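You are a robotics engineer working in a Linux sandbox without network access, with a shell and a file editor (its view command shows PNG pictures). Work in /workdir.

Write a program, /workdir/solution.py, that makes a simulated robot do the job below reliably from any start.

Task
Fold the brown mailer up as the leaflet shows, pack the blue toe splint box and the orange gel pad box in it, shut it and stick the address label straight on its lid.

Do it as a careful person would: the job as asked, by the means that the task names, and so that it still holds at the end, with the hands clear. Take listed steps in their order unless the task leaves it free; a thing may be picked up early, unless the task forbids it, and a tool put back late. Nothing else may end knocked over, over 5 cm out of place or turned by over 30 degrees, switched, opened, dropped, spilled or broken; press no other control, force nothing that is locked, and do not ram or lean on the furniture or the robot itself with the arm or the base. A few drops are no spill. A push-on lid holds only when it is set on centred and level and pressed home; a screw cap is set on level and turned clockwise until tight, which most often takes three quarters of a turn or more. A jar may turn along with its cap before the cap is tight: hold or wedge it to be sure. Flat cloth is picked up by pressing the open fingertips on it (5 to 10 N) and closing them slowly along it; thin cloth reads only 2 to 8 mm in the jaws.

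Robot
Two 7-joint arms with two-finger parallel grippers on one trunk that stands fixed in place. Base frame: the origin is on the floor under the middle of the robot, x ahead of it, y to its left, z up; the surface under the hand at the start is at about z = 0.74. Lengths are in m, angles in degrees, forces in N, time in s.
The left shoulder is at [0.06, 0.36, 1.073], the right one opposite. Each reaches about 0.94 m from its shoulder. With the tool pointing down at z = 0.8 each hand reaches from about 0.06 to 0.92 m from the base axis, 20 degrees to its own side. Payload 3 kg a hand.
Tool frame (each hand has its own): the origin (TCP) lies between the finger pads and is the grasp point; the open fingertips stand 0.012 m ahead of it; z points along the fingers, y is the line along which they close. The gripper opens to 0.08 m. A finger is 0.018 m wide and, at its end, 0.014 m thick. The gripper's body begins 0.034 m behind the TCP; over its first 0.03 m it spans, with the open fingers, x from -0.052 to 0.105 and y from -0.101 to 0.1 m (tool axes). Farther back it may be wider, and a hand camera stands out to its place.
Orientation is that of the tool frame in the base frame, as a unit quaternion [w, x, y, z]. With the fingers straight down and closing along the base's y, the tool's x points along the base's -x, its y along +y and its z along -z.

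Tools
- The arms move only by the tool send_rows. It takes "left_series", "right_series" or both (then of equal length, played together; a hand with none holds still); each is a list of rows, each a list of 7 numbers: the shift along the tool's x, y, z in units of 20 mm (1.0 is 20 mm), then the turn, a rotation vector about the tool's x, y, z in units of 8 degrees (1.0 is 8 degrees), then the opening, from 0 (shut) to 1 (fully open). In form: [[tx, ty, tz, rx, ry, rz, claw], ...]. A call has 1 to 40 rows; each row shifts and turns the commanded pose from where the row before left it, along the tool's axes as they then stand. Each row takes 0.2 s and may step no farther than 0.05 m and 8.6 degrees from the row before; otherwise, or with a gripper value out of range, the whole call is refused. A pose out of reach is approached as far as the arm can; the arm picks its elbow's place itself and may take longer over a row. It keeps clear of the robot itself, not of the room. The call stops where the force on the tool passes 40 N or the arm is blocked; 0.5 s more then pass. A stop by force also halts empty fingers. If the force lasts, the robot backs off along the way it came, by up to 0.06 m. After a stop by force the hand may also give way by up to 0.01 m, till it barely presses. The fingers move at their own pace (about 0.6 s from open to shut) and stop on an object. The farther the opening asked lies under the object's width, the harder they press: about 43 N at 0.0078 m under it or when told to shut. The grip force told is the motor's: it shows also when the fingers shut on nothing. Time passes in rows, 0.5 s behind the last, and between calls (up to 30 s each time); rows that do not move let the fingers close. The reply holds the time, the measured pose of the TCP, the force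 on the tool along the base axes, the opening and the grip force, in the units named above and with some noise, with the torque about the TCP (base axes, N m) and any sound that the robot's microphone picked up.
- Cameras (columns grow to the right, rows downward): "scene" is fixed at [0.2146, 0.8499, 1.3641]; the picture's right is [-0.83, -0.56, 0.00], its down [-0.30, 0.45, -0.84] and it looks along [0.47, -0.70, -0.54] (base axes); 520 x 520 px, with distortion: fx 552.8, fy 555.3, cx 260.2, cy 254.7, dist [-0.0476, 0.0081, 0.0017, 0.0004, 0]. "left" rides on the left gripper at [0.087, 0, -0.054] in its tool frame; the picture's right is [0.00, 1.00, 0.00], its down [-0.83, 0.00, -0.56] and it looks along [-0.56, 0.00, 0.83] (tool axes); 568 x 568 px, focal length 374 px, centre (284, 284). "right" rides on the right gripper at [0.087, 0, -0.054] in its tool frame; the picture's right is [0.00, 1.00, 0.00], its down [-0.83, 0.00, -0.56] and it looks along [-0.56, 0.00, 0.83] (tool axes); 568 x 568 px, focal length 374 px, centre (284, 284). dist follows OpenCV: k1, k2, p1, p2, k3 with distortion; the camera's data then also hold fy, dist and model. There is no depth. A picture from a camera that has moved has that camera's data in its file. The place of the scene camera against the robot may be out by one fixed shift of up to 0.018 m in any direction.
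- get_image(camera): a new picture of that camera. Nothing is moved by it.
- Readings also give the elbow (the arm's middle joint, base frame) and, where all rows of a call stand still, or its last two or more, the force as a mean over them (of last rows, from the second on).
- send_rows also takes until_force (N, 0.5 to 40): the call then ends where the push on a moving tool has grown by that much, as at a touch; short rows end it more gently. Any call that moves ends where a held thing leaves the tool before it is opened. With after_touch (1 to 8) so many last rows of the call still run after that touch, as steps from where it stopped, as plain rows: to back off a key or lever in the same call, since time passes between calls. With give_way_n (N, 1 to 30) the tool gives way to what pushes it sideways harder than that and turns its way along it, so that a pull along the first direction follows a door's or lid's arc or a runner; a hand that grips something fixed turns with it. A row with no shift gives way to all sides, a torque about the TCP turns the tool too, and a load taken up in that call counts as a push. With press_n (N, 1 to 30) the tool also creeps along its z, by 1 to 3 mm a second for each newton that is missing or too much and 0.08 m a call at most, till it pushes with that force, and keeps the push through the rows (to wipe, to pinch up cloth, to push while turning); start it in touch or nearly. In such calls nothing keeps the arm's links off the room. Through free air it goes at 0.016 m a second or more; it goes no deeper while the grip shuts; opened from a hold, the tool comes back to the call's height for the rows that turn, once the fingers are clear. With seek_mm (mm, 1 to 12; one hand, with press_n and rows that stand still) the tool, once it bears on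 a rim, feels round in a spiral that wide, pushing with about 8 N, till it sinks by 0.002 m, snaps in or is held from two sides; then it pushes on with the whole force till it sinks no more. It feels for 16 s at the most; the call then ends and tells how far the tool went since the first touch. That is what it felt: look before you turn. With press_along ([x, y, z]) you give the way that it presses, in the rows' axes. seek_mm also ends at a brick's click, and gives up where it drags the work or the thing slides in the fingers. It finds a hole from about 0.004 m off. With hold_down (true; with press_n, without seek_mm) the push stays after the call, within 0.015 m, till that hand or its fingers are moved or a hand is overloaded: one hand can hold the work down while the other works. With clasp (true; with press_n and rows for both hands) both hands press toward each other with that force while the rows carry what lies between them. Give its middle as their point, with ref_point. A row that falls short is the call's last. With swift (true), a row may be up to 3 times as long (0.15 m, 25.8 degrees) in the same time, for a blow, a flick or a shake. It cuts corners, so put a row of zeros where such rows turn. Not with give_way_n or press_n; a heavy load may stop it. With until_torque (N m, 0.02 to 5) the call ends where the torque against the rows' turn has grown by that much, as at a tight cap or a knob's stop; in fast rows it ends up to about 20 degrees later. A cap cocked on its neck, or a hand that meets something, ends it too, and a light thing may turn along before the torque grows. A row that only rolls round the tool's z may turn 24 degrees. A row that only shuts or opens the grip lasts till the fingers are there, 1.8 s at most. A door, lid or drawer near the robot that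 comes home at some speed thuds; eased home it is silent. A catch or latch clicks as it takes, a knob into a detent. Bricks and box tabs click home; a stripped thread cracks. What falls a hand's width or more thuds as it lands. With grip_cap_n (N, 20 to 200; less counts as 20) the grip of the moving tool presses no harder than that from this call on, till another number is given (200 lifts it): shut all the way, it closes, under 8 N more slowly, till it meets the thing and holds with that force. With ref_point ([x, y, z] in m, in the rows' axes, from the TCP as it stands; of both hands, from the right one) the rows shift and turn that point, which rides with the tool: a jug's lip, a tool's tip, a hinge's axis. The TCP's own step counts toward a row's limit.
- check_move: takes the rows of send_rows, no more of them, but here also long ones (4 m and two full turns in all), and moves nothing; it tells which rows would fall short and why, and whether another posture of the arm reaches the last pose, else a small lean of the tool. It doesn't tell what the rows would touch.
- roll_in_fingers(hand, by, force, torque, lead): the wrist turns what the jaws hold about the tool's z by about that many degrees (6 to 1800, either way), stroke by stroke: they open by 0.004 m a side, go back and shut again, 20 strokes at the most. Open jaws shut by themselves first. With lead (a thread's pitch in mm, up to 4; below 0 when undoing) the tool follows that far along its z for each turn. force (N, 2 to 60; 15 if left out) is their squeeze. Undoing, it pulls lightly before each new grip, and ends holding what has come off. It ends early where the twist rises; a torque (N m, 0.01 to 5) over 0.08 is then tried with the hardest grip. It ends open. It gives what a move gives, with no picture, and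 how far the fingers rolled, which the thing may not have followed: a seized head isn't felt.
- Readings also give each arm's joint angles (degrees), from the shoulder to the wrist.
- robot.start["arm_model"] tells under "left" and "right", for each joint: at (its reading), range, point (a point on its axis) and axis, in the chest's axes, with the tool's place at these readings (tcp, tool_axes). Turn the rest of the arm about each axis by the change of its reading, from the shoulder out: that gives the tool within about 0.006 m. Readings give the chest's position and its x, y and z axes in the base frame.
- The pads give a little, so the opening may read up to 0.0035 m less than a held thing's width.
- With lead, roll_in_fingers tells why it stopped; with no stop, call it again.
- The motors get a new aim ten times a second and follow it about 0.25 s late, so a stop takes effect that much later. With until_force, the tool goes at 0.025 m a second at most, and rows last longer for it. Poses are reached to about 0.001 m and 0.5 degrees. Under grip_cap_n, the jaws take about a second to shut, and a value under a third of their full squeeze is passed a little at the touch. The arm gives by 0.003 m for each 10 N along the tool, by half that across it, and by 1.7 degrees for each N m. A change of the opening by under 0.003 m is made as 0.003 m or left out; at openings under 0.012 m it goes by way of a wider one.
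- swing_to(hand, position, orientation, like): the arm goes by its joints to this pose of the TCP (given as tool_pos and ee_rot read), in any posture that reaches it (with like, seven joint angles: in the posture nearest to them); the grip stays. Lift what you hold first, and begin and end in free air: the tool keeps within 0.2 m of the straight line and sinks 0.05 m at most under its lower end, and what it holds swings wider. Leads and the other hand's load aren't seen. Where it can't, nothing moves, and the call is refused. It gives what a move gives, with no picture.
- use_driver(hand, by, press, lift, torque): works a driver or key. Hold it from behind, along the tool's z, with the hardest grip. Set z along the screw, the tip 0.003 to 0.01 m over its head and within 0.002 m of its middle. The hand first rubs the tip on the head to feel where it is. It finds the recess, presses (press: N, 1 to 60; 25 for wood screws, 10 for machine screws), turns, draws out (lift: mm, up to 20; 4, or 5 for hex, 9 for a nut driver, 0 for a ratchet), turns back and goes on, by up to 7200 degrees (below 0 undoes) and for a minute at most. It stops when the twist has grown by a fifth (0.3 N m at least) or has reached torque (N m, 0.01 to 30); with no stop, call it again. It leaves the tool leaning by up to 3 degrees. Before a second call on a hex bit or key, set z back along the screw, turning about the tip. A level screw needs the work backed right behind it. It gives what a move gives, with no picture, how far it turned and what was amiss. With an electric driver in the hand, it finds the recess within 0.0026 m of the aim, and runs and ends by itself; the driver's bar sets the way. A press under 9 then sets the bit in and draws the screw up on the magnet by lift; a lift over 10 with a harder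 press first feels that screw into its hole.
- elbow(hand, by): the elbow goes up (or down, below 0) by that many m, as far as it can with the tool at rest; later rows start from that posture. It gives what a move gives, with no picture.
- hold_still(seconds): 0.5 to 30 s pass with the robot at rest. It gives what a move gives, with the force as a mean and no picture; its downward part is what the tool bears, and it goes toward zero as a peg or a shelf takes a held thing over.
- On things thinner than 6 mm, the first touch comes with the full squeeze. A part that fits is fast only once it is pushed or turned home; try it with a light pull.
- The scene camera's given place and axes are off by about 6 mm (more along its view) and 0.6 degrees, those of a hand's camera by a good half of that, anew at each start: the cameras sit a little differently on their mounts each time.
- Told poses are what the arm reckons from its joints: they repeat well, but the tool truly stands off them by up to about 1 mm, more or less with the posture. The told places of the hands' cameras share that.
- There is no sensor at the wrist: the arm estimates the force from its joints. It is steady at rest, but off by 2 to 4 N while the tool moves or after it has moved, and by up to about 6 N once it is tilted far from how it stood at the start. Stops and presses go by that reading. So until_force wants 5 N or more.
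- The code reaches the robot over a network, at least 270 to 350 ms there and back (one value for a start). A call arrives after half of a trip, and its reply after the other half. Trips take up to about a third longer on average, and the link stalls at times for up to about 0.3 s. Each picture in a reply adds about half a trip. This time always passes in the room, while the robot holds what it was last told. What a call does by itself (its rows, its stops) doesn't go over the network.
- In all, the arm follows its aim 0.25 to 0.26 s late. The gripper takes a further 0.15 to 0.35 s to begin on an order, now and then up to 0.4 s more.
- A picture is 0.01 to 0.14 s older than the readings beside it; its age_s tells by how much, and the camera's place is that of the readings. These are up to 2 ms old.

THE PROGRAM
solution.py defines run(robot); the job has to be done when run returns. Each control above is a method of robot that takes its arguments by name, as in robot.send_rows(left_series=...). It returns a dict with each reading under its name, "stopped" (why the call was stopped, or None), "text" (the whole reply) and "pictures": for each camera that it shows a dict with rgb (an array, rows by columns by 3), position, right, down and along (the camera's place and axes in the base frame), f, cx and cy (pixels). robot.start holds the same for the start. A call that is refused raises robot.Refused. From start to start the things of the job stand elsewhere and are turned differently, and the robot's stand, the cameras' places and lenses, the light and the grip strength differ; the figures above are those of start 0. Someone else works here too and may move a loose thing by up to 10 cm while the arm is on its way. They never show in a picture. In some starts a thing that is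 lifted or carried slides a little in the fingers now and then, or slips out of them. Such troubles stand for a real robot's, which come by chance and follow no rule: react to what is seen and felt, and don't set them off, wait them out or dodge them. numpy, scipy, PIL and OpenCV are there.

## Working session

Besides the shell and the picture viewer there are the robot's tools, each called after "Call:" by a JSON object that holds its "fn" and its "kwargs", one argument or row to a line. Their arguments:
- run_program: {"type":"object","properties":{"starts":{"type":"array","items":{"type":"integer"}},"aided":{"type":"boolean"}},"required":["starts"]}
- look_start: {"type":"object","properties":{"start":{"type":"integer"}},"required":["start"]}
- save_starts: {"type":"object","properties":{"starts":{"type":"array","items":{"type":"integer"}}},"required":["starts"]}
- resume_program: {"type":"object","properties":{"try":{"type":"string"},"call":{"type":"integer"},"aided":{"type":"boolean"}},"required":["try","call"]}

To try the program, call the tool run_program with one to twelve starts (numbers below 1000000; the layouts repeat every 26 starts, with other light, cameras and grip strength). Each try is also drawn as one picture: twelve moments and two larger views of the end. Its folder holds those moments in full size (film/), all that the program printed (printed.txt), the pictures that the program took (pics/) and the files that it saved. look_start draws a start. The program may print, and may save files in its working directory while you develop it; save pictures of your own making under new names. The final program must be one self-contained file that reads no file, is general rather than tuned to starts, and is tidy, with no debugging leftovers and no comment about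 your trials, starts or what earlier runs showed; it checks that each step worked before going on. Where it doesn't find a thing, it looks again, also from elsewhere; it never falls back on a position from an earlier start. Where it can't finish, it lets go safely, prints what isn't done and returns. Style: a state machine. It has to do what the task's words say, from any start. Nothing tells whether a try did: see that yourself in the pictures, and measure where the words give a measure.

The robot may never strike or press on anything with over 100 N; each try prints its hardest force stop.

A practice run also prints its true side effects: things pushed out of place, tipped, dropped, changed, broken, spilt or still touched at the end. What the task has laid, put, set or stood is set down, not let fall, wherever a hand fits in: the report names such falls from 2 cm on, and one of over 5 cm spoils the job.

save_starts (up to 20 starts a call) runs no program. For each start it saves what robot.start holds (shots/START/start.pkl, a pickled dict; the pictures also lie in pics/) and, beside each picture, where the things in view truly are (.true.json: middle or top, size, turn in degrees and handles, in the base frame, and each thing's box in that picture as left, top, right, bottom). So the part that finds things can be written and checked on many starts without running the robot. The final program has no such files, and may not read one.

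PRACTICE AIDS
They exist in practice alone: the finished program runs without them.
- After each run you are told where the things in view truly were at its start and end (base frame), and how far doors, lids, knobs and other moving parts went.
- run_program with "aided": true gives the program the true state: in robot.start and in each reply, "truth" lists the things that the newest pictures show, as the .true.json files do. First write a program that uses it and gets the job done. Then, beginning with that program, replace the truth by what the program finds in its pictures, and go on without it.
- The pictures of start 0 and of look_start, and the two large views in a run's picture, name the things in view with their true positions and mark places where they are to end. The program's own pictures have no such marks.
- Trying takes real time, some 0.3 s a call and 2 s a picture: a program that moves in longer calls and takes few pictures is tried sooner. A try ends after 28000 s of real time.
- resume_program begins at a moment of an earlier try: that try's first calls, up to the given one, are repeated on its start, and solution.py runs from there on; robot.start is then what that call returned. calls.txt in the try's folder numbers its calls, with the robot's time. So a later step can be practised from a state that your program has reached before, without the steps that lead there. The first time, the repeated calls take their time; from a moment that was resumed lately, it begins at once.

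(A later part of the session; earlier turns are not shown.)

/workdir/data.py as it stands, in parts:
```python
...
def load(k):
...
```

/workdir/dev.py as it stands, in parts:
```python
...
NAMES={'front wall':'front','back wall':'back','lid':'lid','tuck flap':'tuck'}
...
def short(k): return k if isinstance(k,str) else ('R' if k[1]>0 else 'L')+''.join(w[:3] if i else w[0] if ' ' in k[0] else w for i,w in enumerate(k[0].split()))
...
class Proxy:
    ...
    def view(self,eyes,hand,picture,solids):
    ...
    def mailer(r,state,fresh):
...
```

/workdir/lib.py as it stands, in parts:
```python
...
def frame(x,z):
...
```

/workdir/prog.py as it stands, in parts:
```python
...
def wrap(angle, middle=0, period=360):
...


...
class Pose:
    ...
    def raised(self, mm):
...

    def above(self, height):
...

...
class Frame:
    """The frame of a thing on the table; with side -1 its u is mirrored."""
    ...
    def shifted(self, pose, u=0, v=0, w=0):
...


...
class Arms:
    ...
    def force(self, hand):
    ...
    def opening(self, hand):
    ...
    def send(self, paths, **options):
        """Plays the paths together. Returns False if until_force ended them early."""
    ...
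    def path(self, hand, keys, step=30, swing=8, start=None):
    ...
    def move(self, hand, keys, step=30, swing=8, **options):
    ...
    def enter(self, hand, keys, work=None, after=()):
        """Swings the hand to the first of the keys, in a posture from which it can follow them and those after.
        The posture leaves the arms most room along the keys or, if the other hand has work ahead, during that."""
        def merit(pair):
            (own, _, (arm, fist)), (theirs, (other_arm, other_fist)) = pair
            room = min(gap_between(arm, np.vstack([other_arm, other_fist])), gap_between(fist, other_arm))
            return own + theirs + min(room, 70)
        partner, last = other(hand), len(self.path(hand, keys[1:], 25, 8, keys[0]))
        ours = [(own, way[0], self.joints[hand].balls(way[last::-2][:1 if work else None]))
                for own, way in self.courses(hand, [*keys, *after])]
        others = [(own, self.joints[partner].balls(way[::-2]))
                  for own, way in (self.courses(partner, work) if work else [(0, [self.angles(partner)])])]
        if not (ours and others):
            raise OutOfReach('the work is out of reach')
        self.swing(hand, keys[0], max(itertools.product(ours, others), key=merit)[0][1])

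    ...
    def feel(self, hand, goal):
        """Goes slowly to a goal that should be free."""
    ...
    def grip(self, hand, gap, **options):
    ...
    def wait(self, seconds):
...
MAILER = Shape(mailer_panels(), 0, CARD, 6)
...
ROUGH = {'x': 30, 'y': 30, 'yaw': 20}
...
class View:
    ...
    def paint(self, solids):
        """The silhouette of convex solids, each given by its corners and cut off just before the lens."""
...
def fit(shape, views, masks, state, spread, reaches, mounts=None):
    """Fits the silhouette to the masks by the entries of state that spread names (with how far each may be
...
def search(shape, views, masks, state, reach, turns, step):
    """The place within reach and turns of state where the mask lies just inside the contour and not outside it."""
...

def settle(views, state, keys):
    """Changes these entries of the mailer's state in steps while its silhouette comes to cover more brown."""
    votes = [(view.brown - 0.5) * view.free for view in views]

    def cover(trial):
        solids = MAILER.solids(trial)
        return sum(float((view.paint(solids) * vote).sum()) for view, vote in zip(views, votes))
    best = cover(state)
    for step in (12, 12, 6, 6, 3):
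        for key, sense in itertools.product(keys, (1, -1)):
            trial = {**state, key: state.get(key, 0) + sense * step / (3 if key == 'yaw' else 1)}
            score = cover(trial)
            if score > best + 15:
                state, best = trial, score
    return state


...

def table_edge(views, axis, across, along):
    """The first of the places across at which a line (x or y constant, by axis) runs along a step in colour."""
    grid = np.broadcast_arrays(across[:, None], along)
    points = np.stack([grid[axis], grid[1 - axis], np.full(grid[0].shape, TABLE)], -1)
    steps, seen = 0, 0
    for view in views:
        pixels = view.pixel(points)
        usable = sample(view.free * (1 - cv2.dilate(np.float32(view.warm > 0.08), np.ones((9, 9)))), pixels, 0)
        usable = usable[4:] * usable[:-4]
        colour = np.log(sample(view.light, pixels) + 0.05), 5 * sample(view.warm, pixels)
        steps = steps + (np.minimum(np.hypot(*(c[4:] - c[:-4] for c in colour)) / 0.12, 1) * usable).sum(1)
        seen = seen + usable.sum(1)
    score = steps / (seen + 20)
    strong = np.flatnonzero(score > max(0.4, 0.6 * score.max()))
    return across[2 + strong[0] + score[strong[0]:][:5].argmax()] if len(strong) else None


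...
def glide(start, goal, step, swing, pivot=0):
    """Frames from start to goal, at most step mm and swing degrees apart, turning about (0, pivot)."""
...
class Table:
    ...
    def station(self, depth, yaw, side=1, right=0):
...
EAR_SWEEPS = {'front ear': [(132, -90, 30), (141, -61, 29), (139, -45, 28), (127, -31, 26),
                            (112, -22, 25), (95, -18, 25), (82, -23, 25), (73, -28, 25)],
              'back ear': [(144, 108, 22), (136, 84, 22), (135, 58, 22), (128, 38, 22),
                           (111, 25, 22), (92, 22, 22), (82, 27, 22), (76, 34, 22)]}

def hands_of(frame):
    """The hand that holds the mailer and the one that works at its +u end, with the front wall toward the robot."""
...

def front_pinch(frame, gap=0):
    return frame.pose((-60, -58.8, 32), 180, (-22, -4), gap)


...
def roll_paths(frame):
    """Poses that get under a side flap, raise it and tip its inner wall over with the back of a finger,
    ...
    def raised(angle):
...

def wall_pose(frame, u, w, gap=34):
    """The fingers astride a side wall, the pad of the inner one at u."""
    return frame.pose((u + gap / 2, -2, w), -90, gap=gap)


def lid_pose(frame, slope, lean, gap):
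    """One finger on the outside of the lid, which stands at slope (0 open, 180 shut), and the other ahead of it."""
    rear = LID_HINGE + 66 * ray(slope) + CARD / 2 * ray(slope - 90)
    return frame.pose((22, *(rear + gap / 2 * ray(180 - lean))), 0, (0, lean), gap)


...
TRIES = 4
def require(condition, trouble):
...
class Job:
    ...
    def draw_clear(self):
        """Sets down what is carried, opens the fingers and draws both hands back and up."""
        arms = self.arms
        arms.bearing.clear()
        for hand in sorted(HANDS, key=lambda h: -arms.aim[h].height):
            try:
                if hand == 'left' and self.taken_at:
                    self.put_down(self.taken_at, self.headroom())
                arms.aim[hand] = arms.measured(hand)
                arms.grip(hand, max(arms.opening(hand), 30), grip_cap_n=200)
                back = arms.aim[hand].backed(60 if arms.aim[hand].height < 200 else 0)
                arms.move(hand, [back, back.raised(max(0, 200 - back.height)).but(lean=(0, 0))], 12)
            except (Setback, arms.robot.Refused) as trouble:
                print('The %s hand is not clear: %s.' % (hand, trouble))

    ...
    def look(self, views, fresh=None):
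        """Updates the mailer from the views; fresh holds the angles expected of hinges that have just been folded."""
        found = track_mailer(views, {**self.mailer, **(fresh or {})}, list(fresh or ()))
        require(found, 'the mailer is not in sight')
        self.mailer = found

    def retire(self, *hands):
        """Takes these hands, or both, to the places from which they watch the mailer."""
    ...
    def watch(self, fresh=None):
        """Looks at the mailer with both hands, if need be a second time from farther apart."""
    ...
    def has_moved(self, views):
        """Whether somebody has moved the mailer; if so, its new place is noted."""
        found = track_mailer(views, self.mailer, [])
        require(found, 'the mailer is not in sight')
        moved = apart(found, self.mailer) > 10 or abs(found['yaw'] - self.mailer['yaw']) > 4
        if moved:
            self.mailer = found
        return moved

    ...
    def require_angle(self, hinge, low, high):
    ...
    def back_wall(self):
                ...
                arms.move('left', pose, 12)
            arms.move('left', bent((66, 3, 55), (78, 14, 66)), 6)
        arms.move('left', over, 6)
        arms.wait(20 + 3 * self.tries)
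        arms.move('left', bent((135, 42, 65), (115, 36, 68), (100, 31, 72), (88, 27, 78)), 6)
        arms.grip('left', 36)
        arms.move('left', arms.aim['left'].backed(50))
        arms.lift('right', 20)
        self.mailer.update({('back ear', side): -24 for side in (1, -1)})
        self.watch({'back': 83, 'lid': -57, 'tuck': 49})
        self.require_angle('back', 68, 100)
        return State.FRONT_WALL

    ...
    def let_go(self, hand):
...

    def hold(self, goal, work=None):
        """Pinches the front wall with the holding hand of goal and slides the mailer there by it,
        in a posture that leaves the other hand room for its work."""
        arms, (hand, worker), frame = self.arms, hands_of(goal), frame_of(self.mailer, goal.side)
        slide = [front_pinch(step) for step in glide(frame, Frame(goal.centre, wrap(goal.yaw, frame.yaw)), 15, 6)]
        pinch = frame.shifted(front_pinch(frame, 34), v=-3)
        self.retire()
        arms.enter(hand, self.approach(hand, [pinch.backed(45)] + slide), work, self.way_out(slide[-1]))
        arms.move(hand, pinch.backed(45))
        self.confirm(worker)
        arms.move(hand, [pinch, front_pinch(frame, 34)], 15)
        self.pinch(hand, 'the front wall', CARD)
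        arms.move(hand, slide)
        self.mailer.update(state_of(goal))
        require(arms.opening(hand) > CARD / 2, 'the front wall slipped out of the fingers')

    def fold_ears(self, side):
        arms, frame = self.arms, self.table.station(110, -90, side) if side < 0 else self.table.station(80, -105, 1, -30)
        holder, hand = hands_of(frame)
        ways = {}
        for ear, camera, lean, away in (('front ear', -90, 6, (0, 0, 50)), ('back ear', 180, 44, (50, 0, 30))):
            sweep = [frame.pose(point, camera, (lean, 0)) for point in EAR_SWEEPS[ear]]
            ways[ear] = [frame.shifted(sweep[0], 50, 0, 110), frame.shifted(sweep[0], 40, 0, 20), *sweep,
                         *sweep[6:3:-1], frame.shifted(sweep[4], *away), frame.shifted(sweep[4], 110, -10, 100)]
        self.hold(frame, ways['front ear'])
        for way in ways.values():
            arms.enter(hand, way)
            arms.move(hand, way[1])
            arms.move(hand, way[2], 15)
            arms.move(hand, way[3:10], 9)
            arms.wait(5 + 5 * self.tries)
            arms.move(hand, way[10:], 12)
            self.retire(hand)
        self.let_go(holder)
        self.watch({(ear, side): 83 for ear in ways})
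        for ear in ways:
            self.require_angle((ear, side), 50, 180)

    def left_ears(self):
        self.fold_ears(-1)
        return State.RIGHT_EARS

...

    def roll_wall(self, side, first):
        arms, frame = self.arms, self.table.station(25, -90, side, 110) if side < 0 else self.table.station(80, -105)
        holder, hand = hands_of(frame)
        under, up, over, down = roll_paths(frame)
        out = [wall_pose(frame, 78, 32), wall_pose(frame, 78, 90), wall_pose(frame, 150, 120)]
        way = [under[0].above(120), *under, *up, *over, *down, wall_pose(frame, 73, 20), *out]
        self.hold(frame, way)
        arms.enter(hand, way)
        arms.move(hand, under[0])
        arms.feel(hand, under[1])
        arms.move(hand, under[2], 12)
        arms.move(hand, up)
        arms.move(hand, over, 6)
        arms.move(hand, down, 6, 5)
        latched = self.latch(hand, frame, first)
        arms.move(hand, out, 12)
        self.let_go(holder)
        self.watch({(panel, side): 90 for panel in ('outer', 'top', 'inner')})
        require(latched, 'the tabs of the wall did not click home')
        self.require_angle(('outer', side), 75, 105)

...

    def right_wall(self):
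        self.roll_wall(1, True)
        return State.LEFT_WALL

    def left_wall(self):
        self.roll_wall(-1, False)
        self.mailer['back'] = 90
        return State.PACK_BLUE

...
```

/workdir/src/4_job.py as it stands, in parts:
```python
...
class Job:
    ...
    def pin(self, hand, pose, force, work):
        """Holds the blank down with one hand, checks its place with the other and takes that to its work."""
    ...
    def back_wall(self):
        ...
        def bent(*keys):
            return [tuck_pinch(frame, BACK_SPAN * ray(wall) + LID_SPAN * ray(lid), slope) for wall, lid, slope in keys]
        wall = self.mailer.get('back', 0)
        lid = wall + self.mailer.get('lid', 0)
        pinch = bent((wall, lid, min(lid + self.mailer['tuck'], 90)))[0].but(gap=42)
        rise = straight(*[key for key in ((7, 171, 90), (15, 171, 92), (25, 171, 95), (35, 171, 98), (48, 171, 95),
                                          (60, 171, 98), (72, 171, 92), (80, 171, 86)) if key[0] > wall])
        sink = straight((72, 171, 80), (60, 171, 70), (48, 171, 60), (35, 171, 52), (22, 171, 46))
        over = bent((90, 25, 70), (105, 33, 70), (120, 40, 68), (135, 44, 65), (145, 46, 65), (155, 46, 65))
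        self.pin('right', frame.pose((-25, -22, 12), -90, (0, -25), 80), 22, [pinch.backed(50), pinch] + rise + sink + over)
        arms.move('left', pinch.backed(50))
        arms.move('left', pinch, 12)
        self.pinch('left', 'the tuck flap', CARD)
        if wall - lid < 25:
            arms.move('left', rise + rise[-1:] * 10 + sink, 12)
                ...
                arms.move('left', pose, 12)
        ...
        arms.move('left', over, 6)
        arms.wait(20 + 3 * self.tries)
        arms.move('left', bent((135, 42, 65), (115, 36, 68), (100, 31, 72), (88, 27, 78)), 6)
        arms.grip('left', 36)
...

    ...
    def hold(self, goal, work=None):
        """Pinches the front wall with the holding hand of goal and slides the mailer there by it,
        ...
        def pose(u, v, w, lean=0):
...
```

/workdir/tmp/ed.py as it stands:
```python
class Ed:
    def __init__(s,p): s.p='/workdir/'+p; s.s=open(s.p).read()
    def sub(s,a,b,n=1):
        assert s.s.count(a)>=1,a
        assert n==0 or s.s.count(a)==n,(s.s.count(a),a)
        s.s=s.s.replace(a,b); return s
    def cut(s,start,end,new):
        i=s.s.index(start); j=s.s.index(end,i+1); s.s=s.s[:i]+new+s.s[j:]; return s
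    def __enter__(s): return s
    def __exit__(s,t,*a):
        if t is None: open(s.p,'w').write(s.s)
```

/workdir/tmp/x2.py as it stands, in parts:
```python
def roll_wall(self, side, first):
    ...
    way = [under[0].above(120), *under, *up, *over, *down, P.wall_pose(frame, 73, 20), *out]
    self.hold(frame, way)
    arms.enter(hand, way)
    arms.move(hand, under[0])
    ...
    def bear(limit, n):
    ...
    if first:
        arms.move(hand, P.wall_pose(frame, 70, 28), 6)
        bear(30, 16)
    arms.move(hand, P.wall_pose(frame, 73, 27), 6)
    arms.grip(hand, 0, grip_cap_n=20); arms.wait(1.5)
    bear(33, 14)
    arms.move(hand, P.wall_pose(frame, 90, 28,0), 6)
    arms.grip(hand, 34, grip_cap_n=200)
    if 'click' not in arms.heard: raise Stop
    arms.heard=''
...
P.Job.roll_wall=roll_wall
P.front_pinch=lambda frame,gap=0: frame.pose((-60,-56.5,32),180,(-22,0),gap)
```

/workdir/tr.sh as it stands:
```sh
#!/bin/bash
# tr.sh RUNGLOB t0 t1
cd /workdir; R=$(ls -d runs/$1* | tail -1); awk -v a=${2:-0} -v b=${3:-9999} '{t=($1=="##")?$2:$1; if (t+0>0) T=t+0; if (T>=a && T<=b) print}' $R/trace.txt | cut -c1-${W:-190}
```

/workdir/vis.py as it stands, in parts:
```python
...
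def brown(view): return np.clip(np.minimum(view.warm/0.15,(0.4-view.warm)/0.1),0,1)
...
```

```bash
cd /workdir; ./tr.sh 079_start0 572 9999 | cut -c1-150 | grep -v "^##  .*track" | awk '{t=$1+0} !(t>630 && t<665)'
```

```text
 572.5  R6 (100 -8 78) F(-1 -0 3) g49.6 Rfear=90.0 Rbear=91.6 Router=90.4 Rtop=21.6 Rinner=13.4
 576.3  R15 (84 -7 36) F(-10 -4 16) g34.8 J74,33,-27,126,33,28,36 back=74.2 Rfear=89.4 Rbear=89.0 Router=88.8 Rtop=42.9 Rinner=101.7 M(481 99 -105 t0)
 577.4  R1 (82 -4 33) F(-7 -6 13) g34.0 Rtop=40.5 Rinner=104.8
 578.5  R1 (82 -3 30) F(-8 -5 15) g34.4 back=74.7 Rinner=106.5 M(482 99 -105 t0)
 579.5  R1 (81 -3 28) F(-8 -4 15) g34.4 Rinner=107.8
 580.7  R1 (81 -2 25) F(-9 -3 16) g34.4 back=75.4 Rinner=108.9
 581.7  R1 (80 -3 23) F(-10 -3 19) g34.8 M(481 98 -105 t0)
 582.8  R1 (80 -3 23) F(-7 -4 26) g34.4 back=76.0 Rtop=41.4
 583.9  R1 (80 -3 23) F(-8 -5 26) g34.4 Rtop=42.8 Rinner=107.5
 585.0  R1 (80 -2 22) F(-8 -5 29) g34.0 back=76.6 Rtop=44.3 Rinner=106.4
 587.4 wait L0 (-57 -56 32) F(5 0 -2) g3.0 R0 (81 -2 22) F(-8 -5 28) g34.0 back=77.1 Rtop=47.8 Rinner=103.4
 589.8 wait L0 (-57 -56 32) F(5 0 -2) g3.0 R0 (80 -2 22) F(-9 -5 28) g34.0 back=77.6 Rtop=51.0 Rinner=100.5
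 592.2 wait L0 (-57 -56 32) F(5 0 -2) g3.0 R0 (80 -2 22) F(-9 -5 27) g34.0 Rtop=53.5 Rinner=98.3
 594.6 wait L0 (-57 -56 32) F(5 0 -2) g3.0 R0 (81 -3 22) F(-9 -5 27) g34.0 back=78.4 Rtop=55.2 Rinner=96.7
 596.9 wait L0 (-57 -56 32) F(5 0 -1) g3.0 R0 (81 -3 22) F(-9 -4 27) g34.0 Rtop=56.8 Rinner=95.2
 599.3 wait L0 (-57 -56 32) F(5 1 -2) g3.0 R0 (81 -3 21) F(-9 -4 27) g34.0 back=78.9 Rtop=58.1 Rinner=94.0
 601.6 wait L0 (-57 -56 32) F(5 1 -1) g3.0 R0 (81 -3 21) F(-9 -4 26) g34.0 Rtop=59.2 Rinner=93.0
 602.7  R1 (81 -3 21) F(-10 -5 27) g34.0 Rtop=59.7 Rinner=92.5
 605.1 wait L0 (-57 -56 32) F(5 0 -1) g3.0 R0 (81 -3 21) F(-10 -5 27) g34.0 back=79.4 Rtop=60.7 Rinner=91.5
 606.8  R4 (87 -3 22) F(-2 -2 2) g33.7 Rtop=56.8 Rinner=102.2 M(481 99 -105 t0)
##   607 TEXT stopped in row 3 (right hand): the held thing left the tool; the commanded pose is now the measured one
 608.1  R2 (90 -2 26) F(-3 -1 1) g33.7 Rtop=55.1 Rinner=106.0
 610.5  R1 (90 -2 27) F(-2 -0 2) g9.6 back=80.2 Rfear=90.0 Rbear=90.1 Router=90.4 Rtop=56.5 Rinner=121.5
 613.0 wait back=80.8 Rtop=58.0 M(481 100 -105 t0)
 614.0  R1 (90 -2 27) F(3 -1 11) g8.9 Rtop=58.6 Rinner=120.9
 615.1  R1 (90 -1 27) F(6 -5 21) g8.9 Rtop=59.2 Rinner=120.3
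 616.2  R1 (90 -1 27) F(7 -4 28) g8.9 Rtop=59.8 Rinner=119.7
 617.3  R1 (90 -1 27) F(7 -4 28) g8.9
 618.3  R1 (90 -1 25) F(8 -5 31) g8.9 back=81.3 Rtop=60.5 Rinner=119.1
 620.7 wait L0 (-59 -56 32) F(-5 -2 -1) g3.0 R0 (90 -1 25) F(7 -5 30) g8.9
 623.1 wait L0 (-59 -56 32) F(-5 -2 -1) g3.0 R0 (90 -1 25) F(7 -5 30) g8.9 Rtop=61.0 Rinner=118.6
 625.5 wait L0 (-59 -56 32) F(-5 -2 -1) g3.0 R0 (90 -1 25) F(7 -4 30) g8.9 M(482 100 -105 t0)
 626.6  R1 (90 -1 25) F(7 -4 30) g8.9
 627.6  R1 (90 -1 24) F(9 -5 31) g8.9
 630.0 wait L0 (-59 -56 32) F(-6 -2 -1) g3.0 R0 (89 -0 24) F(8 -5 30) g8.9 M(482 101 -105 t0)
## END t637.5 real 253 front=90 back=82 lid=-61 tuck=49 Rfear=90 Rbear=89 Rwing=87 Router=89 Rtop=51 Rinner=109 Lfear=87 Lbear=80 Lwing=87 Louter=1 Lt
```

```bash
cd /workdir && python3 - <<'E'
import sys; sys.path.insert(0,'tmp')
from ed import Ed
with Ed('src/4_job.py') as e:
    e.sub("""        over = bent((90, 25, 70), (105, 33, 70), (120, 40, 68), (135, 44, 65), (145, 46, 65), (155, 46, 65))
        self.pin('right', frame.pose((-25, -22, 12),""","""        over = bent((90, 25, 70), (105, 33, 70), (120, 40, 68), (135, 44, 65), (145, 46, 65), (155, 46, 65))
        self.pin('right', frame.pose((-25, -26, 12),""")
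    e.sub("""        arms.wait(20 + 3 * self.tries)
        arms.move('left', bent((135, 42, 65)""","""        for wall in (160, 165, 170, 175):
            if np.linalg.norm(arms.force('left')) < 24:
                arms.move('left', bent((wall, 48, 65)), 3)
                arms.wait(2)
        arms.wait(6)
        arms.move('left', bent((150, 46, 65), (135, 42, 65)""")
E
sed -e 's/^P.front_pinch=.*//' tmp/x2.py > tmp/x3.py
python3 - <<'E'
s=open('/workdir/tmp/x3.py').read()
s=s.replace("""        arms.move(hand, P.wall_pose(frame, 70, 28), 6)
        bear(30, 16)
""","""        arms.move(hand, P.wall_pose(frame, 73, 27), 6)
        arms.grip(hand, 0); arms.wait(2); arms.wait(2)
        arms.grip(hand, 34)
        arms.move(hand, [P.wall_pose(frame, 86, 26), P.wall_pose(frame, 86, 20)], 3)
        bear(30, 8)
""")
s=s.replace("    self.hold(frame, way)\n","    P.front_pinch=lambda frame,gap=0: frame.pose((-60,-56.5,32),180,(-22,0),gap)\n    self.hold(frame, way)\n")
open('/workdir/tmp/x3.py','w').write(s)
E
python3 rs.py 077 BACK_WALL "tries=1,until='LEFT_WALL',setup='x3',fine=0.9"
```

```text
077_start0 BACK_WALL call ['118', '247.6', 's', 'swing_to'] 247.6
077_start1 BACK_WALL call ['111', '237.3', 's', 'swing_to'] 237.3
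077_start3 BACK_WALL call ['128', '262.1', 's', 'swing_to'] 262.1
077_start4 BACK_WALL call ['146', '325.8', 's', 'swing_to'] 325.8
```

Call:
{"fn": "resume_program", "kwargs": {
  "try": "077_start0",
  "call": 118,
  "aided": true
}}

```text
start 0: the program ran to its end; ended at 634 s after 153 calls; force stops 0; side effects: none; picture: runs/080_start0/film.png
truly, at the start (base frame, m): brown mailer middle [0.694, 0.113, 0.741], turned 80.0 degrees; blue toe splint box middle [0.656, 0.538, 0.749], turned -137.0 degrees; brown mailer inside top [0.69, 0.114, 0.743], turned 80.0 degrees; orange gel pad box middle [0.532, 0.385, 0.748], turned 79.0 degrees; address label middle [0.759, -0.125, 0.815], turned -103.0 degrees; label feeder middle [0.801, -0.135, 0.777], turned -103.0 degrees; brown mailer left inner wall middle [0.661, -0.075, 0.741], turned to 0.0 degrees (shut 90.0, open 0.0); brown mailer left wall top middle [0.666, -0.042, 0.741], turned to 0.0 degrees (shut 90.0, open 0.0); brown mailer left outer wall middle [0.672, -0.009, 0.741], turned to -0.0 degrees (shut 90.0, open 0.0); brown mailer left front ear middle [0.758, -0.015, 0.741], turned to -0.0 degrees (shut 90.0, open 0.0); brown mailer left back ear middle [0.59, 0.015, 0.741], turned to 0.0 degrees (shut 90.0, open 0.0); brown mailer right lid wing middle [0.542, 0.247, 0.741], turned to 0.0 degrees (shut 90.0, open 0.0); brown mailer tuck flap middle [0.444, 0.158, 0.741], turned to -0.0 degrees (shut 90.0, open 0.0); brown mailer lid middle [0.524, 0.144, 0.741], turned to -0.0 degrees (shut 90.0, open 0.0); brown mailer left lid wing middle [0.505, 0.041, 0.741], turned to 0.0 degrees (shut 90.0, open 0.0); brown mailer right back ear middle [0.63, 0.242, 0.741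], turned to 0.0 degrees (shut 90.0, open 0.0)
truly, at the end (base frame, m): brown mailer middle [0.481, 0.102, 0.742], turned -105.0 degrees; blue toe splint box middle [0.656, 0.538, 0.749], turned -137.0 degrees; brown mailer inside top [0.485, 0.1, 0.743], turned -105.0 degrees; orange gel pad box middle [0.477, 0.483, 0.748], turned 179.0 degrees; address label middle [0.759, -0.125, 0.815], turned -103.0 degrees; brown mailer right lid wing middle [0.567, -0.008, 0.838], turned to 87.4 degrees (shut 90.0, open 0.0); brown mailer left lid wing middle [0.611, 0.152, 0.838], turned to 87.2 degrees (shut 90.0, open 0.0); brown mailer right wall top middle [0.457, 0.014, 0.803], turned to 89.2 degrees (shut 90.0, open 0.0); brown mailer right back ear middle [0.533, -0.018, 0.768], turned to -61.2 degrees (shut 90.0, open 0.0); brown mailer left front ear middle [0.475, 0.198, 0.771], turned to 86.8 degrees (shut 90.0, open 0.0); brown mailer left inner wall middle [0.531, 0.286, 0.742], turned to -0.0 degrees (shut 90.0, open 0.0); brown mailer tuck flap middle [0.656, 0.054, 0.854], turned to 49.1 degrees (shut 90.0, open 0.0); brown mailer left wall top middle [0.523, 0.254, 0.742], turned to -0.0 degrees (shut 90.0, open 0.0); brown mailer left back ear middle [0.584, 0.185, 0.768], turned to -43.8 degrees (shut 90.0, open 0.0); brown mailer left outer wall middle [0.514, 0.221, 0.742], turned to 0.4 degrees (shut 90.0, open 0.0); brown mailer lid middle [0.594, 0.071, 0.816], turned to -68.7 degrees (shut 90.0, open 0.0)
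truly, parts that move: brown mailer left inner wall turns from 90 (shut) to 0 (open) degrees: 0 at the start, 0 to 0 on the way, -0 at the end; brown mailer left wall top turns from 90 (shut) to 0 (open) degrees: 0 at the start, 0 to 0 on the way, -0 at the end; brown mailer left outer wall turns from 90 (shut) to 0 (open) degrees: -0 at the start, -0.4 to 0.4 on the way, 0.4 at the end; brown mailer left front ear turns from 90 (shut) to 0 (open) degrees: -0 at the start, -0 to 148.9 on the way, 86.8 at the end; brown mailer left back ear turns from 90 (shut) to 0 (open) degrees: 0 at the start, -78.9 to 0 on the way, -43.8 at the end; brown mailer right lid wing turns from 90 (shut) to 0 (open) degrees: 0 at the start, 0 to 150.1 on the way, 87.4 at the end; brown mailer tuck flap turns from 90 (shut) to 0 (open) degrees: -0 at the start, -0 to 162.6 on the way, 49.1 at the end; brown mailer lid turns from 90 (shut) to 0 (open) degrees: -0 at the start, -120.3 to 4.1 on the way, -68.7 at the end
```

```bash
cd /workdir; ls runs | tail -2; R=$(ls runs | tail -1); cut -c1-170 runs/$R/log.txt; ./tr.sh $R 280 345 | cut -c1-170 | grep -v "^##  .*track"; ./tr.sh $R 345 999 | grep -o "^ *[0-9.]* \|back=[0-9.]*" | grep -B1 back | grep -v "^--" | tr '\n' ' '
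```

```text
079_start0
080_start0
resumed 247.6 247.6
== BACK_WALL t247.6 real 0 
  254 track l1 q0.95 0.1s (432 99 -1.9) e(0.4 0.0 0.1)
  328 track l2,r3 q0.96 0.3s (434 96 -1.2) e(0.8 -0.6 -0.2) tuck 50/50 back 85/86 lid -61/-62
== FRONT_WALL t327.5 real 199 
  338 track r4 q0.73/0.73 0.3s (434 96 -1.2) e(0.0 0.1 -0.2)
  392 track l5,r6 q0.97 0.2s (435 100 -3.1) e(0.7 0.3 -0.1) front 76/78
== LEFT_EARS t392.5 real 334 
  401 track l7 q0.97 0.1s (435 101 -3.1) e(0.9 0.6 -0.1)
  474 track l8,r9 q0.95 0.3s (512 98 -90.8) e(0.9 -0.3 0.2) Lbear 83/-45 Lfear 85/87
== RIGHT_EARS t473.8 real 542 
  481 track r10 q0.98 0.1s (512 97 -90.6) e(0.6 -0.6 0.4) Lbear 83/-45
  552 track l11,r12 q0.90 0.3s (484 131 -104.0) e(0.7 -0.7 -0.0) Rbear 86/-45 Lbear 83/-44 Rfear 91/87
== RIGHT_WALL t551.5 real 734 
  560 track r13 q0.93 0.1s (483 131 -103.9) e(0.2 -0.7 0.1) Lbear 83/-44
  599 TEXT heard: click, click
  632 track l14,r15 q0.92 0.3s (481 101 -105.1) e(0.4 -0.6 -0.1) Rbear 80/-61 Lbear 83/-44 Router 90/90? Rtop 100/89 Rinner 87/90?
== LEFT_WALL t632.3 real 959 
END t632.3 real 959 front=90 back=83 lid=-69 tuck=49 Rfear=90 Rbear=-61 Rwing=87 Router=90 Rtop=89 Rinner=90 Lfear=87 Lbear=-44 Lwing=87 Louter=0 Ltop=-0 Linner=-0
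 280.1  L1 (1 215 73) F(1 11 1) g3.0 R1 (28 -31 7) F(-1 -10 21) g79.9 back=48.8 lid=-43.0 tuck=41.1
 282.6  L8 (1 186 107) F(-1 8 1) g3.0 J36,0,-29,156,51,31,-41 R8 (28 -31 7) F(-1 -9 20) g79.9 back=70.4 lid=-54.9 tuck=51.3
 287.8  L22 (1 90 128) F(-1 13 9) g3.0 J42,-1,-21,155,54,28,-28 R22 (28 -30 7) F(-0 -8 20) g79.9 back=146.5 lid=-103.8 tuck=23.8 Rbear=-24.6 M(434 94 -1 t0)
 289.1  L2 (1 84 125) F(1 9 8) g3.0 R2 (28 -30 7) F(-0 -8 20) g79.9 back=153.1 lid=-108.2 tuck=21.4 Rbear=-49.5 Lbear=-49.5
 292.0 wait L0 (1 82 123) F(1 6 4) g3.0 R0 (28 -30 7) F(-0 -8 20) g79.9 back=155.6 lid=-110.1 tuck=20.1 Rbear=-60.4 Lbear=-60.4 M(434 95 -1 t0)
 293.2  L2 (1 82 119) F(-0 8 7) g3.0 R2 (28 -30 7) F(-0 -7 20) g79.9 back=159.1 lid=-114.0 Rbear=-71.2 Lbear=-71.2
 296.1 wait L0 (1 82 119) F(-1 7 6) g3.0 R0 (28 -30 7) F(0 -7 20) g79.9 Rbear=-72.7 Lbear=-72.7
 297.4  L2 (1 83 115) F(-5 13 12) g3.0 R2 (28 -30 7) F(0 -7 20) g79.9 back=161.0 lid=-117.3 tuck=22.7 Rbear=-77.8 Lbear=-77.8
 300.3 wait L0 (1 82 115) F(-4 13 12) g3.0 R0 (28 -30 7) F(-0 -8 20) g79.9
 301.6  L2 (1 85 111) F(-6 20 17) g3.0 R2 (28 -30 7) F(0 -7 19) g79.9 lid=-120.3 tuck=25.7 Rbear=-78.9 Lbear=-78.9
 304.5 wait L0 (1 84 111) F(-4 20 17) g3.0 R0 (28 -30 7) F(-0 -9 20) g79.9 M(434 94 -1 t0)
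 311.3 wait L0 (1 83 111) F(-3 19 16) g3.0 R0 (28 -30 7) F(0 -10 20) g79.9
 316.3  L20 (0 160 131) F(2 -1 -1) g3.0 J34,-5,-21,159,24,26,-10 R20 (28 -28 7) F(0 -2 19) g79.9 back=86.4 lid=-59.1 tuck=50.1 Rbear=-45.3 M(434 96 -1 t0)
 317.8  L1 (0 160 131) F(1 -1 -1) g35.9 R1 (28 -28 7) F(0 -2 19) g79.9 lid=-62.2 M(434 97 -1 t0)
 319.1  L2 (0 171 180) F(0 0 -2) g35.9 J32,-15,-22,158,11,34,-1 R2 (28 -28 7) F(1 -3 19) g79.9
 320.4  R2 (26 -28 19) F(-1 2 -1) g79.9 M(433 97 -1 t0)
 322.3  L5 (0 171 180) F(0 0 -1) g79.9 R5 (25 -27 120) F(-0 1 0) g79.9 J12,24,35,132,22,12,-67 Lbear=-45.3
 325.5  L0 (39 272 270) F(-0 -1 -1) g79.9 J-0,-18,-1,146,-1,52,-91
 327.5  R0 (53 -169 270) F(-1 3 1) g79.9 J26,-3,8,130,1,53,-56
## == FRONT_WALL t327.5 real 199 
 331.9  L0 (111 23 205) F(-1 0 -2) g79.9 J13,8,14,127,-3,45,-63
 335.3  L9 (112 19 10) F(-1 0 -0) g79.9 J20,32,6,126,-8,22,-58
 336.8  L3 (111 19 3) F(-4 4 13) g79.9 M(434 96 -1 t0)
 337.9  L1 (112 19 3) F(-6 4 18) g79.9
 341.7  R0 (-72 -133 120) F(0 1 2) g79.9 J68,3,-18,152,75,17,-109
 343.4  L4 (112 19 3) F(-6 3 19) g79.9 R4 (-72 -134 9) F(-0 1 2) g0.0 J68,26,-18,141,108,23,-140
 405.8  back=84.8  409.9  back=83.0  467.2  back=82.1  584.9  back=83.2  632.3  back=83 
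```

```bash
cd /workdir && ./tr.sh 080 432 470 | cut -c1-150; ./tr.sh 080 578 615 | cut -c1-150; python3 tmp/vv.py 080 8 9 11 12
```

```text
 434.0  L3 (-222 -32 174) F(-0 -0 -2) g79.5
 437.1  L0 (-220 50 271) F(1 -1 -2) g79.5 J10,-4,-5,131,-0,53,-85
 441.4  L0 (-194 109 132) F(-2 0 -1) g79.5 J-6,24,1,120,55,57,45
 443.1  L4 (-185 106 42) F(-1 -0 -1) g0.0
 444.6  L3 (-144 107 21) F(-2 1 -2) g0.0 J-5,38,7,116,62,46,38
 449.3  L19 (-76 33 22) F(-2 -1 -1) g0.0 J-2,32,13,128,73,38,32
 455.2 wait
 459.5  L17 (-221 15 123) F(-1 0 -1) g0.0 J-12,14,3,136,56,55,38
 461.6  L3 (-221 14 175) F(-1 0 -1) g79.9 lid=-67.4
 465.7  L0 (-220 50 270) F(-1 -1 -1) g79.9 J-4,-4,8,131,1,53,-86
 467.2  R1 (60 -59 32) F(-1 1 -0) g33.7 front=78.2 back=82.1
 469.7  R8 (79 -62 174) F(-1 -1 1) g33.7 J19,12,26,128,-8,41,-39
 578.9  R16 (127 -9 87) F(1 -0 1) g49.6 J44,17,-1,138,106,18,-43 Rfear=89.0 Router=83.7 Rtop=7.2 Rinner=6.3 M(482 102 -105 t0)
 581.0  R6 (99 -9 79) F(-0 -1 3) g49.6 Rbear=-50.4 Router=87.9 Rtop=26.7 Rinner=13.6
 584.9  R15 (89 -8 29) F(-4 -1 5) g34.0 J74,34,-27,126,32,28,36 back=83.2 Rbear=-59.9 Router=89.0 Rtop=98.6 Rinner=59.8 M(481 101 -105 t0)
 586.0  R1 (89 -3 28) F(-3 -4 4) g34.0 Rbear=-58.9 Rinner=61.9
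 587.4  R1 (89 -3 30) F(-3 -2 6) g9.2 Rbear=-62.6 Router=89.9 Rtop=73.5 Rinner=106.8 M(482 101 -105 t0)
 590.3 wait R0 (89 -3 30) F(-3 -3 5) g9.2 M(481 101 -105 t0)
 593.2 wait R0 (89 -3 30) F(-3 -3 6) g9.2
 595.1  R1 (89 -3 31) F(-2 -2 1) g34.0 Rtop=75.7 Rinner=103.4 M(481 102 -105 t0)
 597.6  R8 (102 -3 22) F(-4 -3 3) g34.4 Rbear=-61.0 Rtop=80.1 Rinner=100.2 M(481 101 -105 t0)
 598.7  R1 (102 -2 19) F(-3 -2 7) g34.4
##   599 TEXT heard: click, click
 600.1  R3 (90 -2 27) F(-1 -2 1) g34.0 Rinner=98.3 M(481 102 -105 t0)
 602.6  R1 (89 -2 28) F(-2 -2 1) g9.2 Rbear=-62.9 Rtop=81.4 M(481 101 -105 t0)
 605.0 wait
 606.1  R1 (89 -2 28) F(-2 -1 1) g9.2
 607.4  R1 (90 -3 29) F(0 -0 1) g34.4 Rbear=-61.2 M(481 102 -105 t0)
 608.7  R2 (89 -3 21) F(-0 -2 2) g34.4
 609.8  R1 (89 -3 19) F(-1 -3 7) g34.4
 610.8  R1 (88 -2 19) F(-0 -3 14) g34.4 Rtop=83.4 Rinner=95.8
 611.9  R1 (87 -2 18) F(1 -4 17) g34.4 Rfear=90.0 Rtop=89.3 Rinner=91.0
 613.0  R1 (87 -2 18) F(1 -2 18) g34.4
 614.0  R1 (87 -2 18) F(2 -3 20) g34.4
```

View /workdir/tmp/a.png

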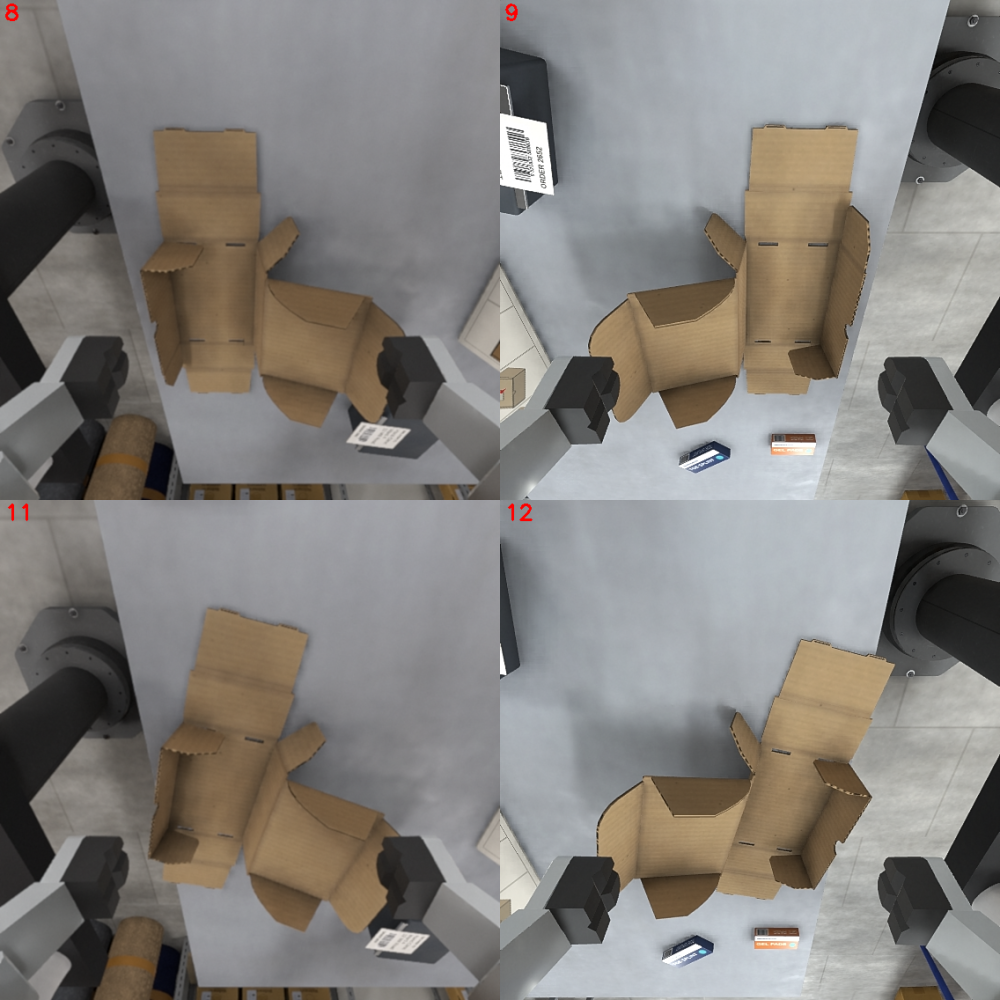

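```bash
cd /workdir && python3 - <<'E'
import sys; sys.path.insert(0,'tmp')
from ed import Ed
with Ed('src/2_vision.py') as e:
    e.cut('def settle(','def table_edge','''def settle(views, state, before):
    """Changes the mailer's place, and the hinges that have been folded from their angles before,
    while its silhouette comes to cover more brown. A fold may have sprung back or failed altogether."""
    votes = [(view.brown - 0.5) * view.free for view in views]
    best = -np.inf

    def attempt(changes, gain):
        nonlocal state, best
        solids = MAILER.solids({**state, **changes})
        cover = sum(float((view.paint(solids) * vote).sum()) for view, vote in zip(views, votes))
        if cover > best + gain:
            state, best = {**state, **changes}, cover

    def refine(keys, steps):
        for step, key, sense in itertools.product(steps, keys, (1, -1)):
            attempt({key: state[key] + sense * step / (3 if key == 'yaw' else 1)}, 15)
    meant = state
    attempt({}, 0)
    refine(ROUGH, (12, 6, 3))
    for hinges, share in itertools.product([before, *zip(before)], (0, 0.2, 0.4, 0.6, 1)):
        attempt({key: before[key] + share * (meant[key] - before[key]) for key in hinges}, 100)
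    refine([*ROUGH, *before], (12, 12, 6, 6, 3))
    return state


def track_mailer(views, state, fresh):
    """The mailer near its last state, or wherever it has been moved to; None if it isn't seen.
    fresh holds the angles expected of the hinges that have been folded since."""
    before, state = {key: state.get(key, 0) for key in fresh}, {**state, **fresh}
    masks = [view.brown for view in views]
    spread = {**dict.fromkeys(state, 4), **ROUGH, **dict.fromkeys(fresh, 20)}
    best, best_share = None, 0.55
    for moved in (False, True):
        start = search(MAILER, views, masks, state, 132, 42, 12) if moved else state
        found, share = fit(MAILER, views, masks, settle(views, start, before), spread, (16, 8, 5))
        if share > best_share + 0.1 * moved:
            best, best_share = found, share
        if best_share > 0.75:
            break
    return best


''')
    e.sub("else None\n\n\n\ndef label_over_lid","else None\n\n\ndef label_over_lid")
with Ed('src/3_plan.py') as e:
    e.sub("""              'back ear': [(144, 108, 22), (136, 84, 22), (135, 58, 22), (128, 38, 22),
""","""              'back ear': [(104, 130, 22), (104, 112, 22), (117, 96, 22), (131, 79, 22), (135, 58, 22), (128, 38, 22),
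""")
    e.sub("""def front_pinch(frame, gap=0):
    return frame.pose((-60, -58.8, 32), 180, (-22, -4), gap)
""","""def front_pinch(frame, slant, gap=0):
    \"\"\"The pinch on the front wall, which leans out by slant.\"\"\"
    return frame.pose((-60, -56.5 - 30.5 * np.tan(np.radians(slant)), 32), 180, (-22, -slant), gap)
""")
    e.cut("def wall_pose(","def lid_pose",'''def wall_pose(frame, w, gap, u=90):
    """The fingers astride a side wall."""
    return frame.pose((u, -2, w), -90, gap=gap)


''')
with Ed('src/4_job.py') as e:
    e.sub("found = track_mailer(views, {**self.mailer, **(fresh or {})}, list(fresh or ()))","found = track_mailer(views, self.mailer, fresh or {})")
    e.sub("track_mailer(views, self.mailer, [])","track_mailer(views, self.mailer, {})")
    e.sub("(145, 46, 65), (155, 46, 65))","(150, 46, 65), (165, 48, 65))")
    e.cut("        for wall in (160, 165","        arms.move('left', bent((150, 46","        arms.wait(8 + 5 * self.tries)\n")
    e.sub("""        self.mailer.update({('back ear', side): -24 for side in (1, -1)})
        self.watch({'back': 83, 'lid': -57, 'tuck': 49})""","""        self.mailer.update({('back ear', side): -42 for side in (1, -1)})
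        self.watch({'back': 85, 'lid': -62, 'tuck': 49})""")
    e.sub("def hold(self, goal, work=None):","def hold(self, goal, work=None, slant=0):")
    e.sub("slide = [front_pinch(step) for step in glide(frame, Frame(goal.centre, wrap(goal.yaw, frame.yaw)), 15, 6)]\n        pinch = frame.shifted(front_pinch(frame, 34), v=-3)",
          "steps = glide(frame, Frame(goal.centre, wrap(goal.yaw, frame.yaw)), 15, 6)\n        slide, pinch = [front_pinch(step, slant) for step in steps], front_pinch(frame, 4, 34)\n        pinch = frame.shifted(pinch, v=-3)")
    e.sub("arms.move(hand, [pinch, front_pinch(frame, 34)], 15)","arms.move(hand, [pinch, front_pinch(frame, slant, 34)], 15)")
    e.cut("        ways = {}\n","    def left_ears",'''        ways = {}
        for ear, camera, lean, away in (('front ear', -90, 6, (0, 0, 50)), ('back ear', 180, 44, (50, 0, 30))):
            sweep = [frame.pose(point, camera, (lean, 0)) for point in EAR_SWEEPS[ear]]
            ways[ear] = ([frame.shifted(sweep[0], 70, 0, 110), frame.shifted(sweep[0], 50, 0, 20)], sweep,
                         [*sweep[-2:-5:-1], frame.shifted(sweep[-4], *away), frame.shifted(sweep[-4], 110, -10, 100)])
        self.hold(frame, sum(ways['front ear'], []), 4)
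        for ear, (come, sweep, leave) in ways.items():
            if self.mailer.get((ear, side), 0) < 65:
                arms.enter(hand, come + sweep + leave)
                arms.move(hand, come[1])
                arms.move(hand, sweep[0], 15)
                arms.move(hand, sweep[1:], 9)
                arms.wait(3 + 5 * self.tries)
                arms.move(hand, leave, 12)
                self.retire(hand)
        self.let_go(holder)
        self.watch({(ear, side): 83 for ear in ways})
        for ear in ways:
            self.require_angle((ear, side), 65, 180)

''')
    e.cut("    def roll_wall(","    def right_wall",'''    def roll_wall(self, side):
        arms, frame = self.arms, self.table.station(25, -90, side, 110) if side < 0 else self.table.station(80, -105)
        holder, hand = hands_of(frame)
        under, up, over, down = roll_paths(frame)
        out = [wall_pose(frame, 32, 34, 95), wall_pose(frame, 90, 34, 95), wall_pose(frame, 120, 34, 167)]
        way = [under[0].above(120), *under, *up, *over, *down, wall_pose(frame, 20, 34), *out]
        self.hold(frame, way)
        arms.enter(hand, way)
        arms.move(hand, under[0])
        arms.feel(hand, under[1])
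        arms.move(hand, under[2], 12)
        arms.move(hand, up)
        arms.move(hand, over, 6)
        arms.move(hand, down, 6, 5)
        latched = self.latch(hand, frame)
        arms.move(hand, out, 12)
        self.let_go(holder)
        self.watch({(panel, side): 90 for panel in ('outer', 'top', 'inner')})
        require(latched, 'the tabs of the wall did not click home')
        self.require_angle(('outer', side), 75, 105)

    def latch(self, hand, frame):
        """Bears down on the double wall with the palm, while the fingers keep its tabs over their slots.
        Returns whether they have clicked home."""
        arms = self.arms
        arms.heard = ''
        for attempt in range(TRIES):
            arms.move(hand, wall_pose(frame, 28, 34), 6)
            if attempt:
                arms.grip(hand, 0)
                arms.wait(6)
                arms.grip(hand, 16)
            arms.send({hand: [wall_pose(frame, 28, 9.5 - attempt / 2)] * 4})
            arms.move(hand, arms.aim[hand].raised(-6), 3)
            for _ in range(14):
                missing = (20 if 'click' in arms.heard else 33) - np.linalg.norm(arms.force(hand))
                if missing > 2 and arms.aim[hand].height > 5:
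                    arms.move(hand, arms.aim[hand].raised(-min(missing / 4, 3)))
                elif 'click' in arms.heard:
                    break
                else:
                    arms.wait(1.5)
            arms.move(hand, wall_pose(frame, 21, arms.aim[hand].gap), 4)
            arms.grip(hand, 34)
            if 'click' in arms.heard:
                return True
        return False

''')
    e.sub("self.roll_wall(1, True)","self.roll_wall(1)"); e.sub("self.roll_wall(-1, False)","self.roll_wall(-1)")
    e.sub("key=lambda h: -arms.aim[h].height):","key=lambda h: (arms.opening(h) < 7, -arms.aim[h].height)):")
E
grep -n "def mailer" -A6 dev.py | head -8; cat src/*.py > prog.py; cat > tmp/t1.py <<'E'
# replay the track_mailer looks of runs with the present vision
import sys,glob,pickle,time; sys.path.insert(0,'/workdir'); sys.path.insert(0,'/workdir/tmp')
import numpy as np, prog as P, dev, vv
def looks(run):
    f=open(glob.glob('/workdir/runs/%s*/looks.pkl'%run)[0],'rb')
    while True:
        try: yield pickle.load(f)
        except EOFError: return
for run in sys.argv[1:]:
    last=None
    for name,ids,a,r in looks(run):
        if name!='track_mailer': continue
        state,fresh=a
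        if fresh:
            if not isinstance(fresh,dict):
                fresh={k:state[k] for k in fresh}; state={**state,**{k:(last or {}).get(k,-24 if k[0]=='back ear' else 0) for k in fresh}}
            views=[vv.view(run,i) for i in ids]; t0=time.time(); n=P.track_mailer(views,state,fresh); T=views[-1].truth
            tr={k:T['brown mailer '+m]['now'] for m,k in dev.NAMES.items() if 'brown mailer '+m in T}
            print(run,ids,'%.1fs'%(time.time()-t0),'NONE' if not n else ' '.join('%s %.0f(%s)/%.0f'%(dev.short(k),n[k],'%.0f'%r[k] if r else '-',tr.get(k,np.nan)) for k in fresh))
        if r: last=r
E
python3 tmp/t1.py 080 076 077_start1
```

```text
71:    def mailer(r,state,fresh):
72-        if not r: return 'NONE'
73-        a=R.angles(); old=lambda k:'?' if R.t-R.age['brown mailer '+[n for n in NAMES if NAMES[n]==k][0]]>4 else ''
74-        return '(%.0f %.0f %.1f) '%(r['x'],r['y'],P.wrap(r['yaw']))+(err(r,R.truth['brown mailer']) if R.truth else '')+''.join(' %s %.0f/%s'%(short(k),r[k],'%.0f%s'%(a[k],old(k)) if k in a else '-') for k in r if k in fresh or k in a and abs(a[k]-r[k])>8 and not old(k))
75-    wrapfn('track_mailer',mailer)
76-    wrapfn('find_good',lambda r,n,*a:n+' '+err(r,R.truth.get(GOOD[n]),180))
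77-    wrapfn('find_label',lambda r,*a:err(r,R.truth.get('address label')))
080 [2, 3] 0.4s back 85(85)/86 lid -61(-61)/-62 tuck 50(50)/50
080 [5, 6] 0.3s front 76(76)/78
080 [8, 9] 0.3s Lfear 85(85)/87 Lbear -45(83)/-45
080 [11, 12] 0.3s Rfear 91(91)/87 Rbear -46(86)/-45
080 [14, 15] 0.4s Router 90(90)/90 Rtop 100(100)/89 Rinner 87(87)/90
076 [18, 19] 0.2s Rwing 86(86)/87
076 [21, 22] 0.2s Lwing 87(87)/87
076 [27, 28] 0.2s tuck 96(96)/95
076 [30, 31] 0.3s back 82(82)/83 lid -59(-59)/-60 tuck 51(51)/49
076 [33, 34] 0.2s front 79(79)/79
076 [36, 37] 0.3s Lfear 87(87)/89 Lbear 78(78)/79
076 [39, 40] 0.3s Rfear 92(92)/87 Rbear 77(77)/78
076 [42, 43] 0.4s Router 90(90)/90 Rtop 102(102)/88 Rinner 84(84)/92
076 [45, 46] 0.5s Louter 88(88)/90 Ltop 104(104)/88 Linner 82(82)/92
076 [48, 49] 0.3s lid -61(-61)/-60
076 [59, 60] 0.3s lid -60(-60)/-61
076 [62, 63] 0.3s lid 88(90)/91 tuck 83(84)/88
077_start1 [16, 17] 0.2s Rwing 86(86)/87
077_start1 [19, 20] 0.2s Lwing 86(86)/87
077_start1 [25, 26] 0.2s tuck 100(100)/98
077_start1 [28, 29] 0.3s back 82(82)/82 lid -59(-59)/-58 tuck 51(51)/50
077_start1 [31, 32] 0.2s front 78(78)/79
077_start1 [34, 35] 0.3s Lfear 88(88)/88 Lbear 78(78)/78
077_start1 [37, 38] 0.3s Rfear 89(89)/86 Rbear 78(78)/78
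```

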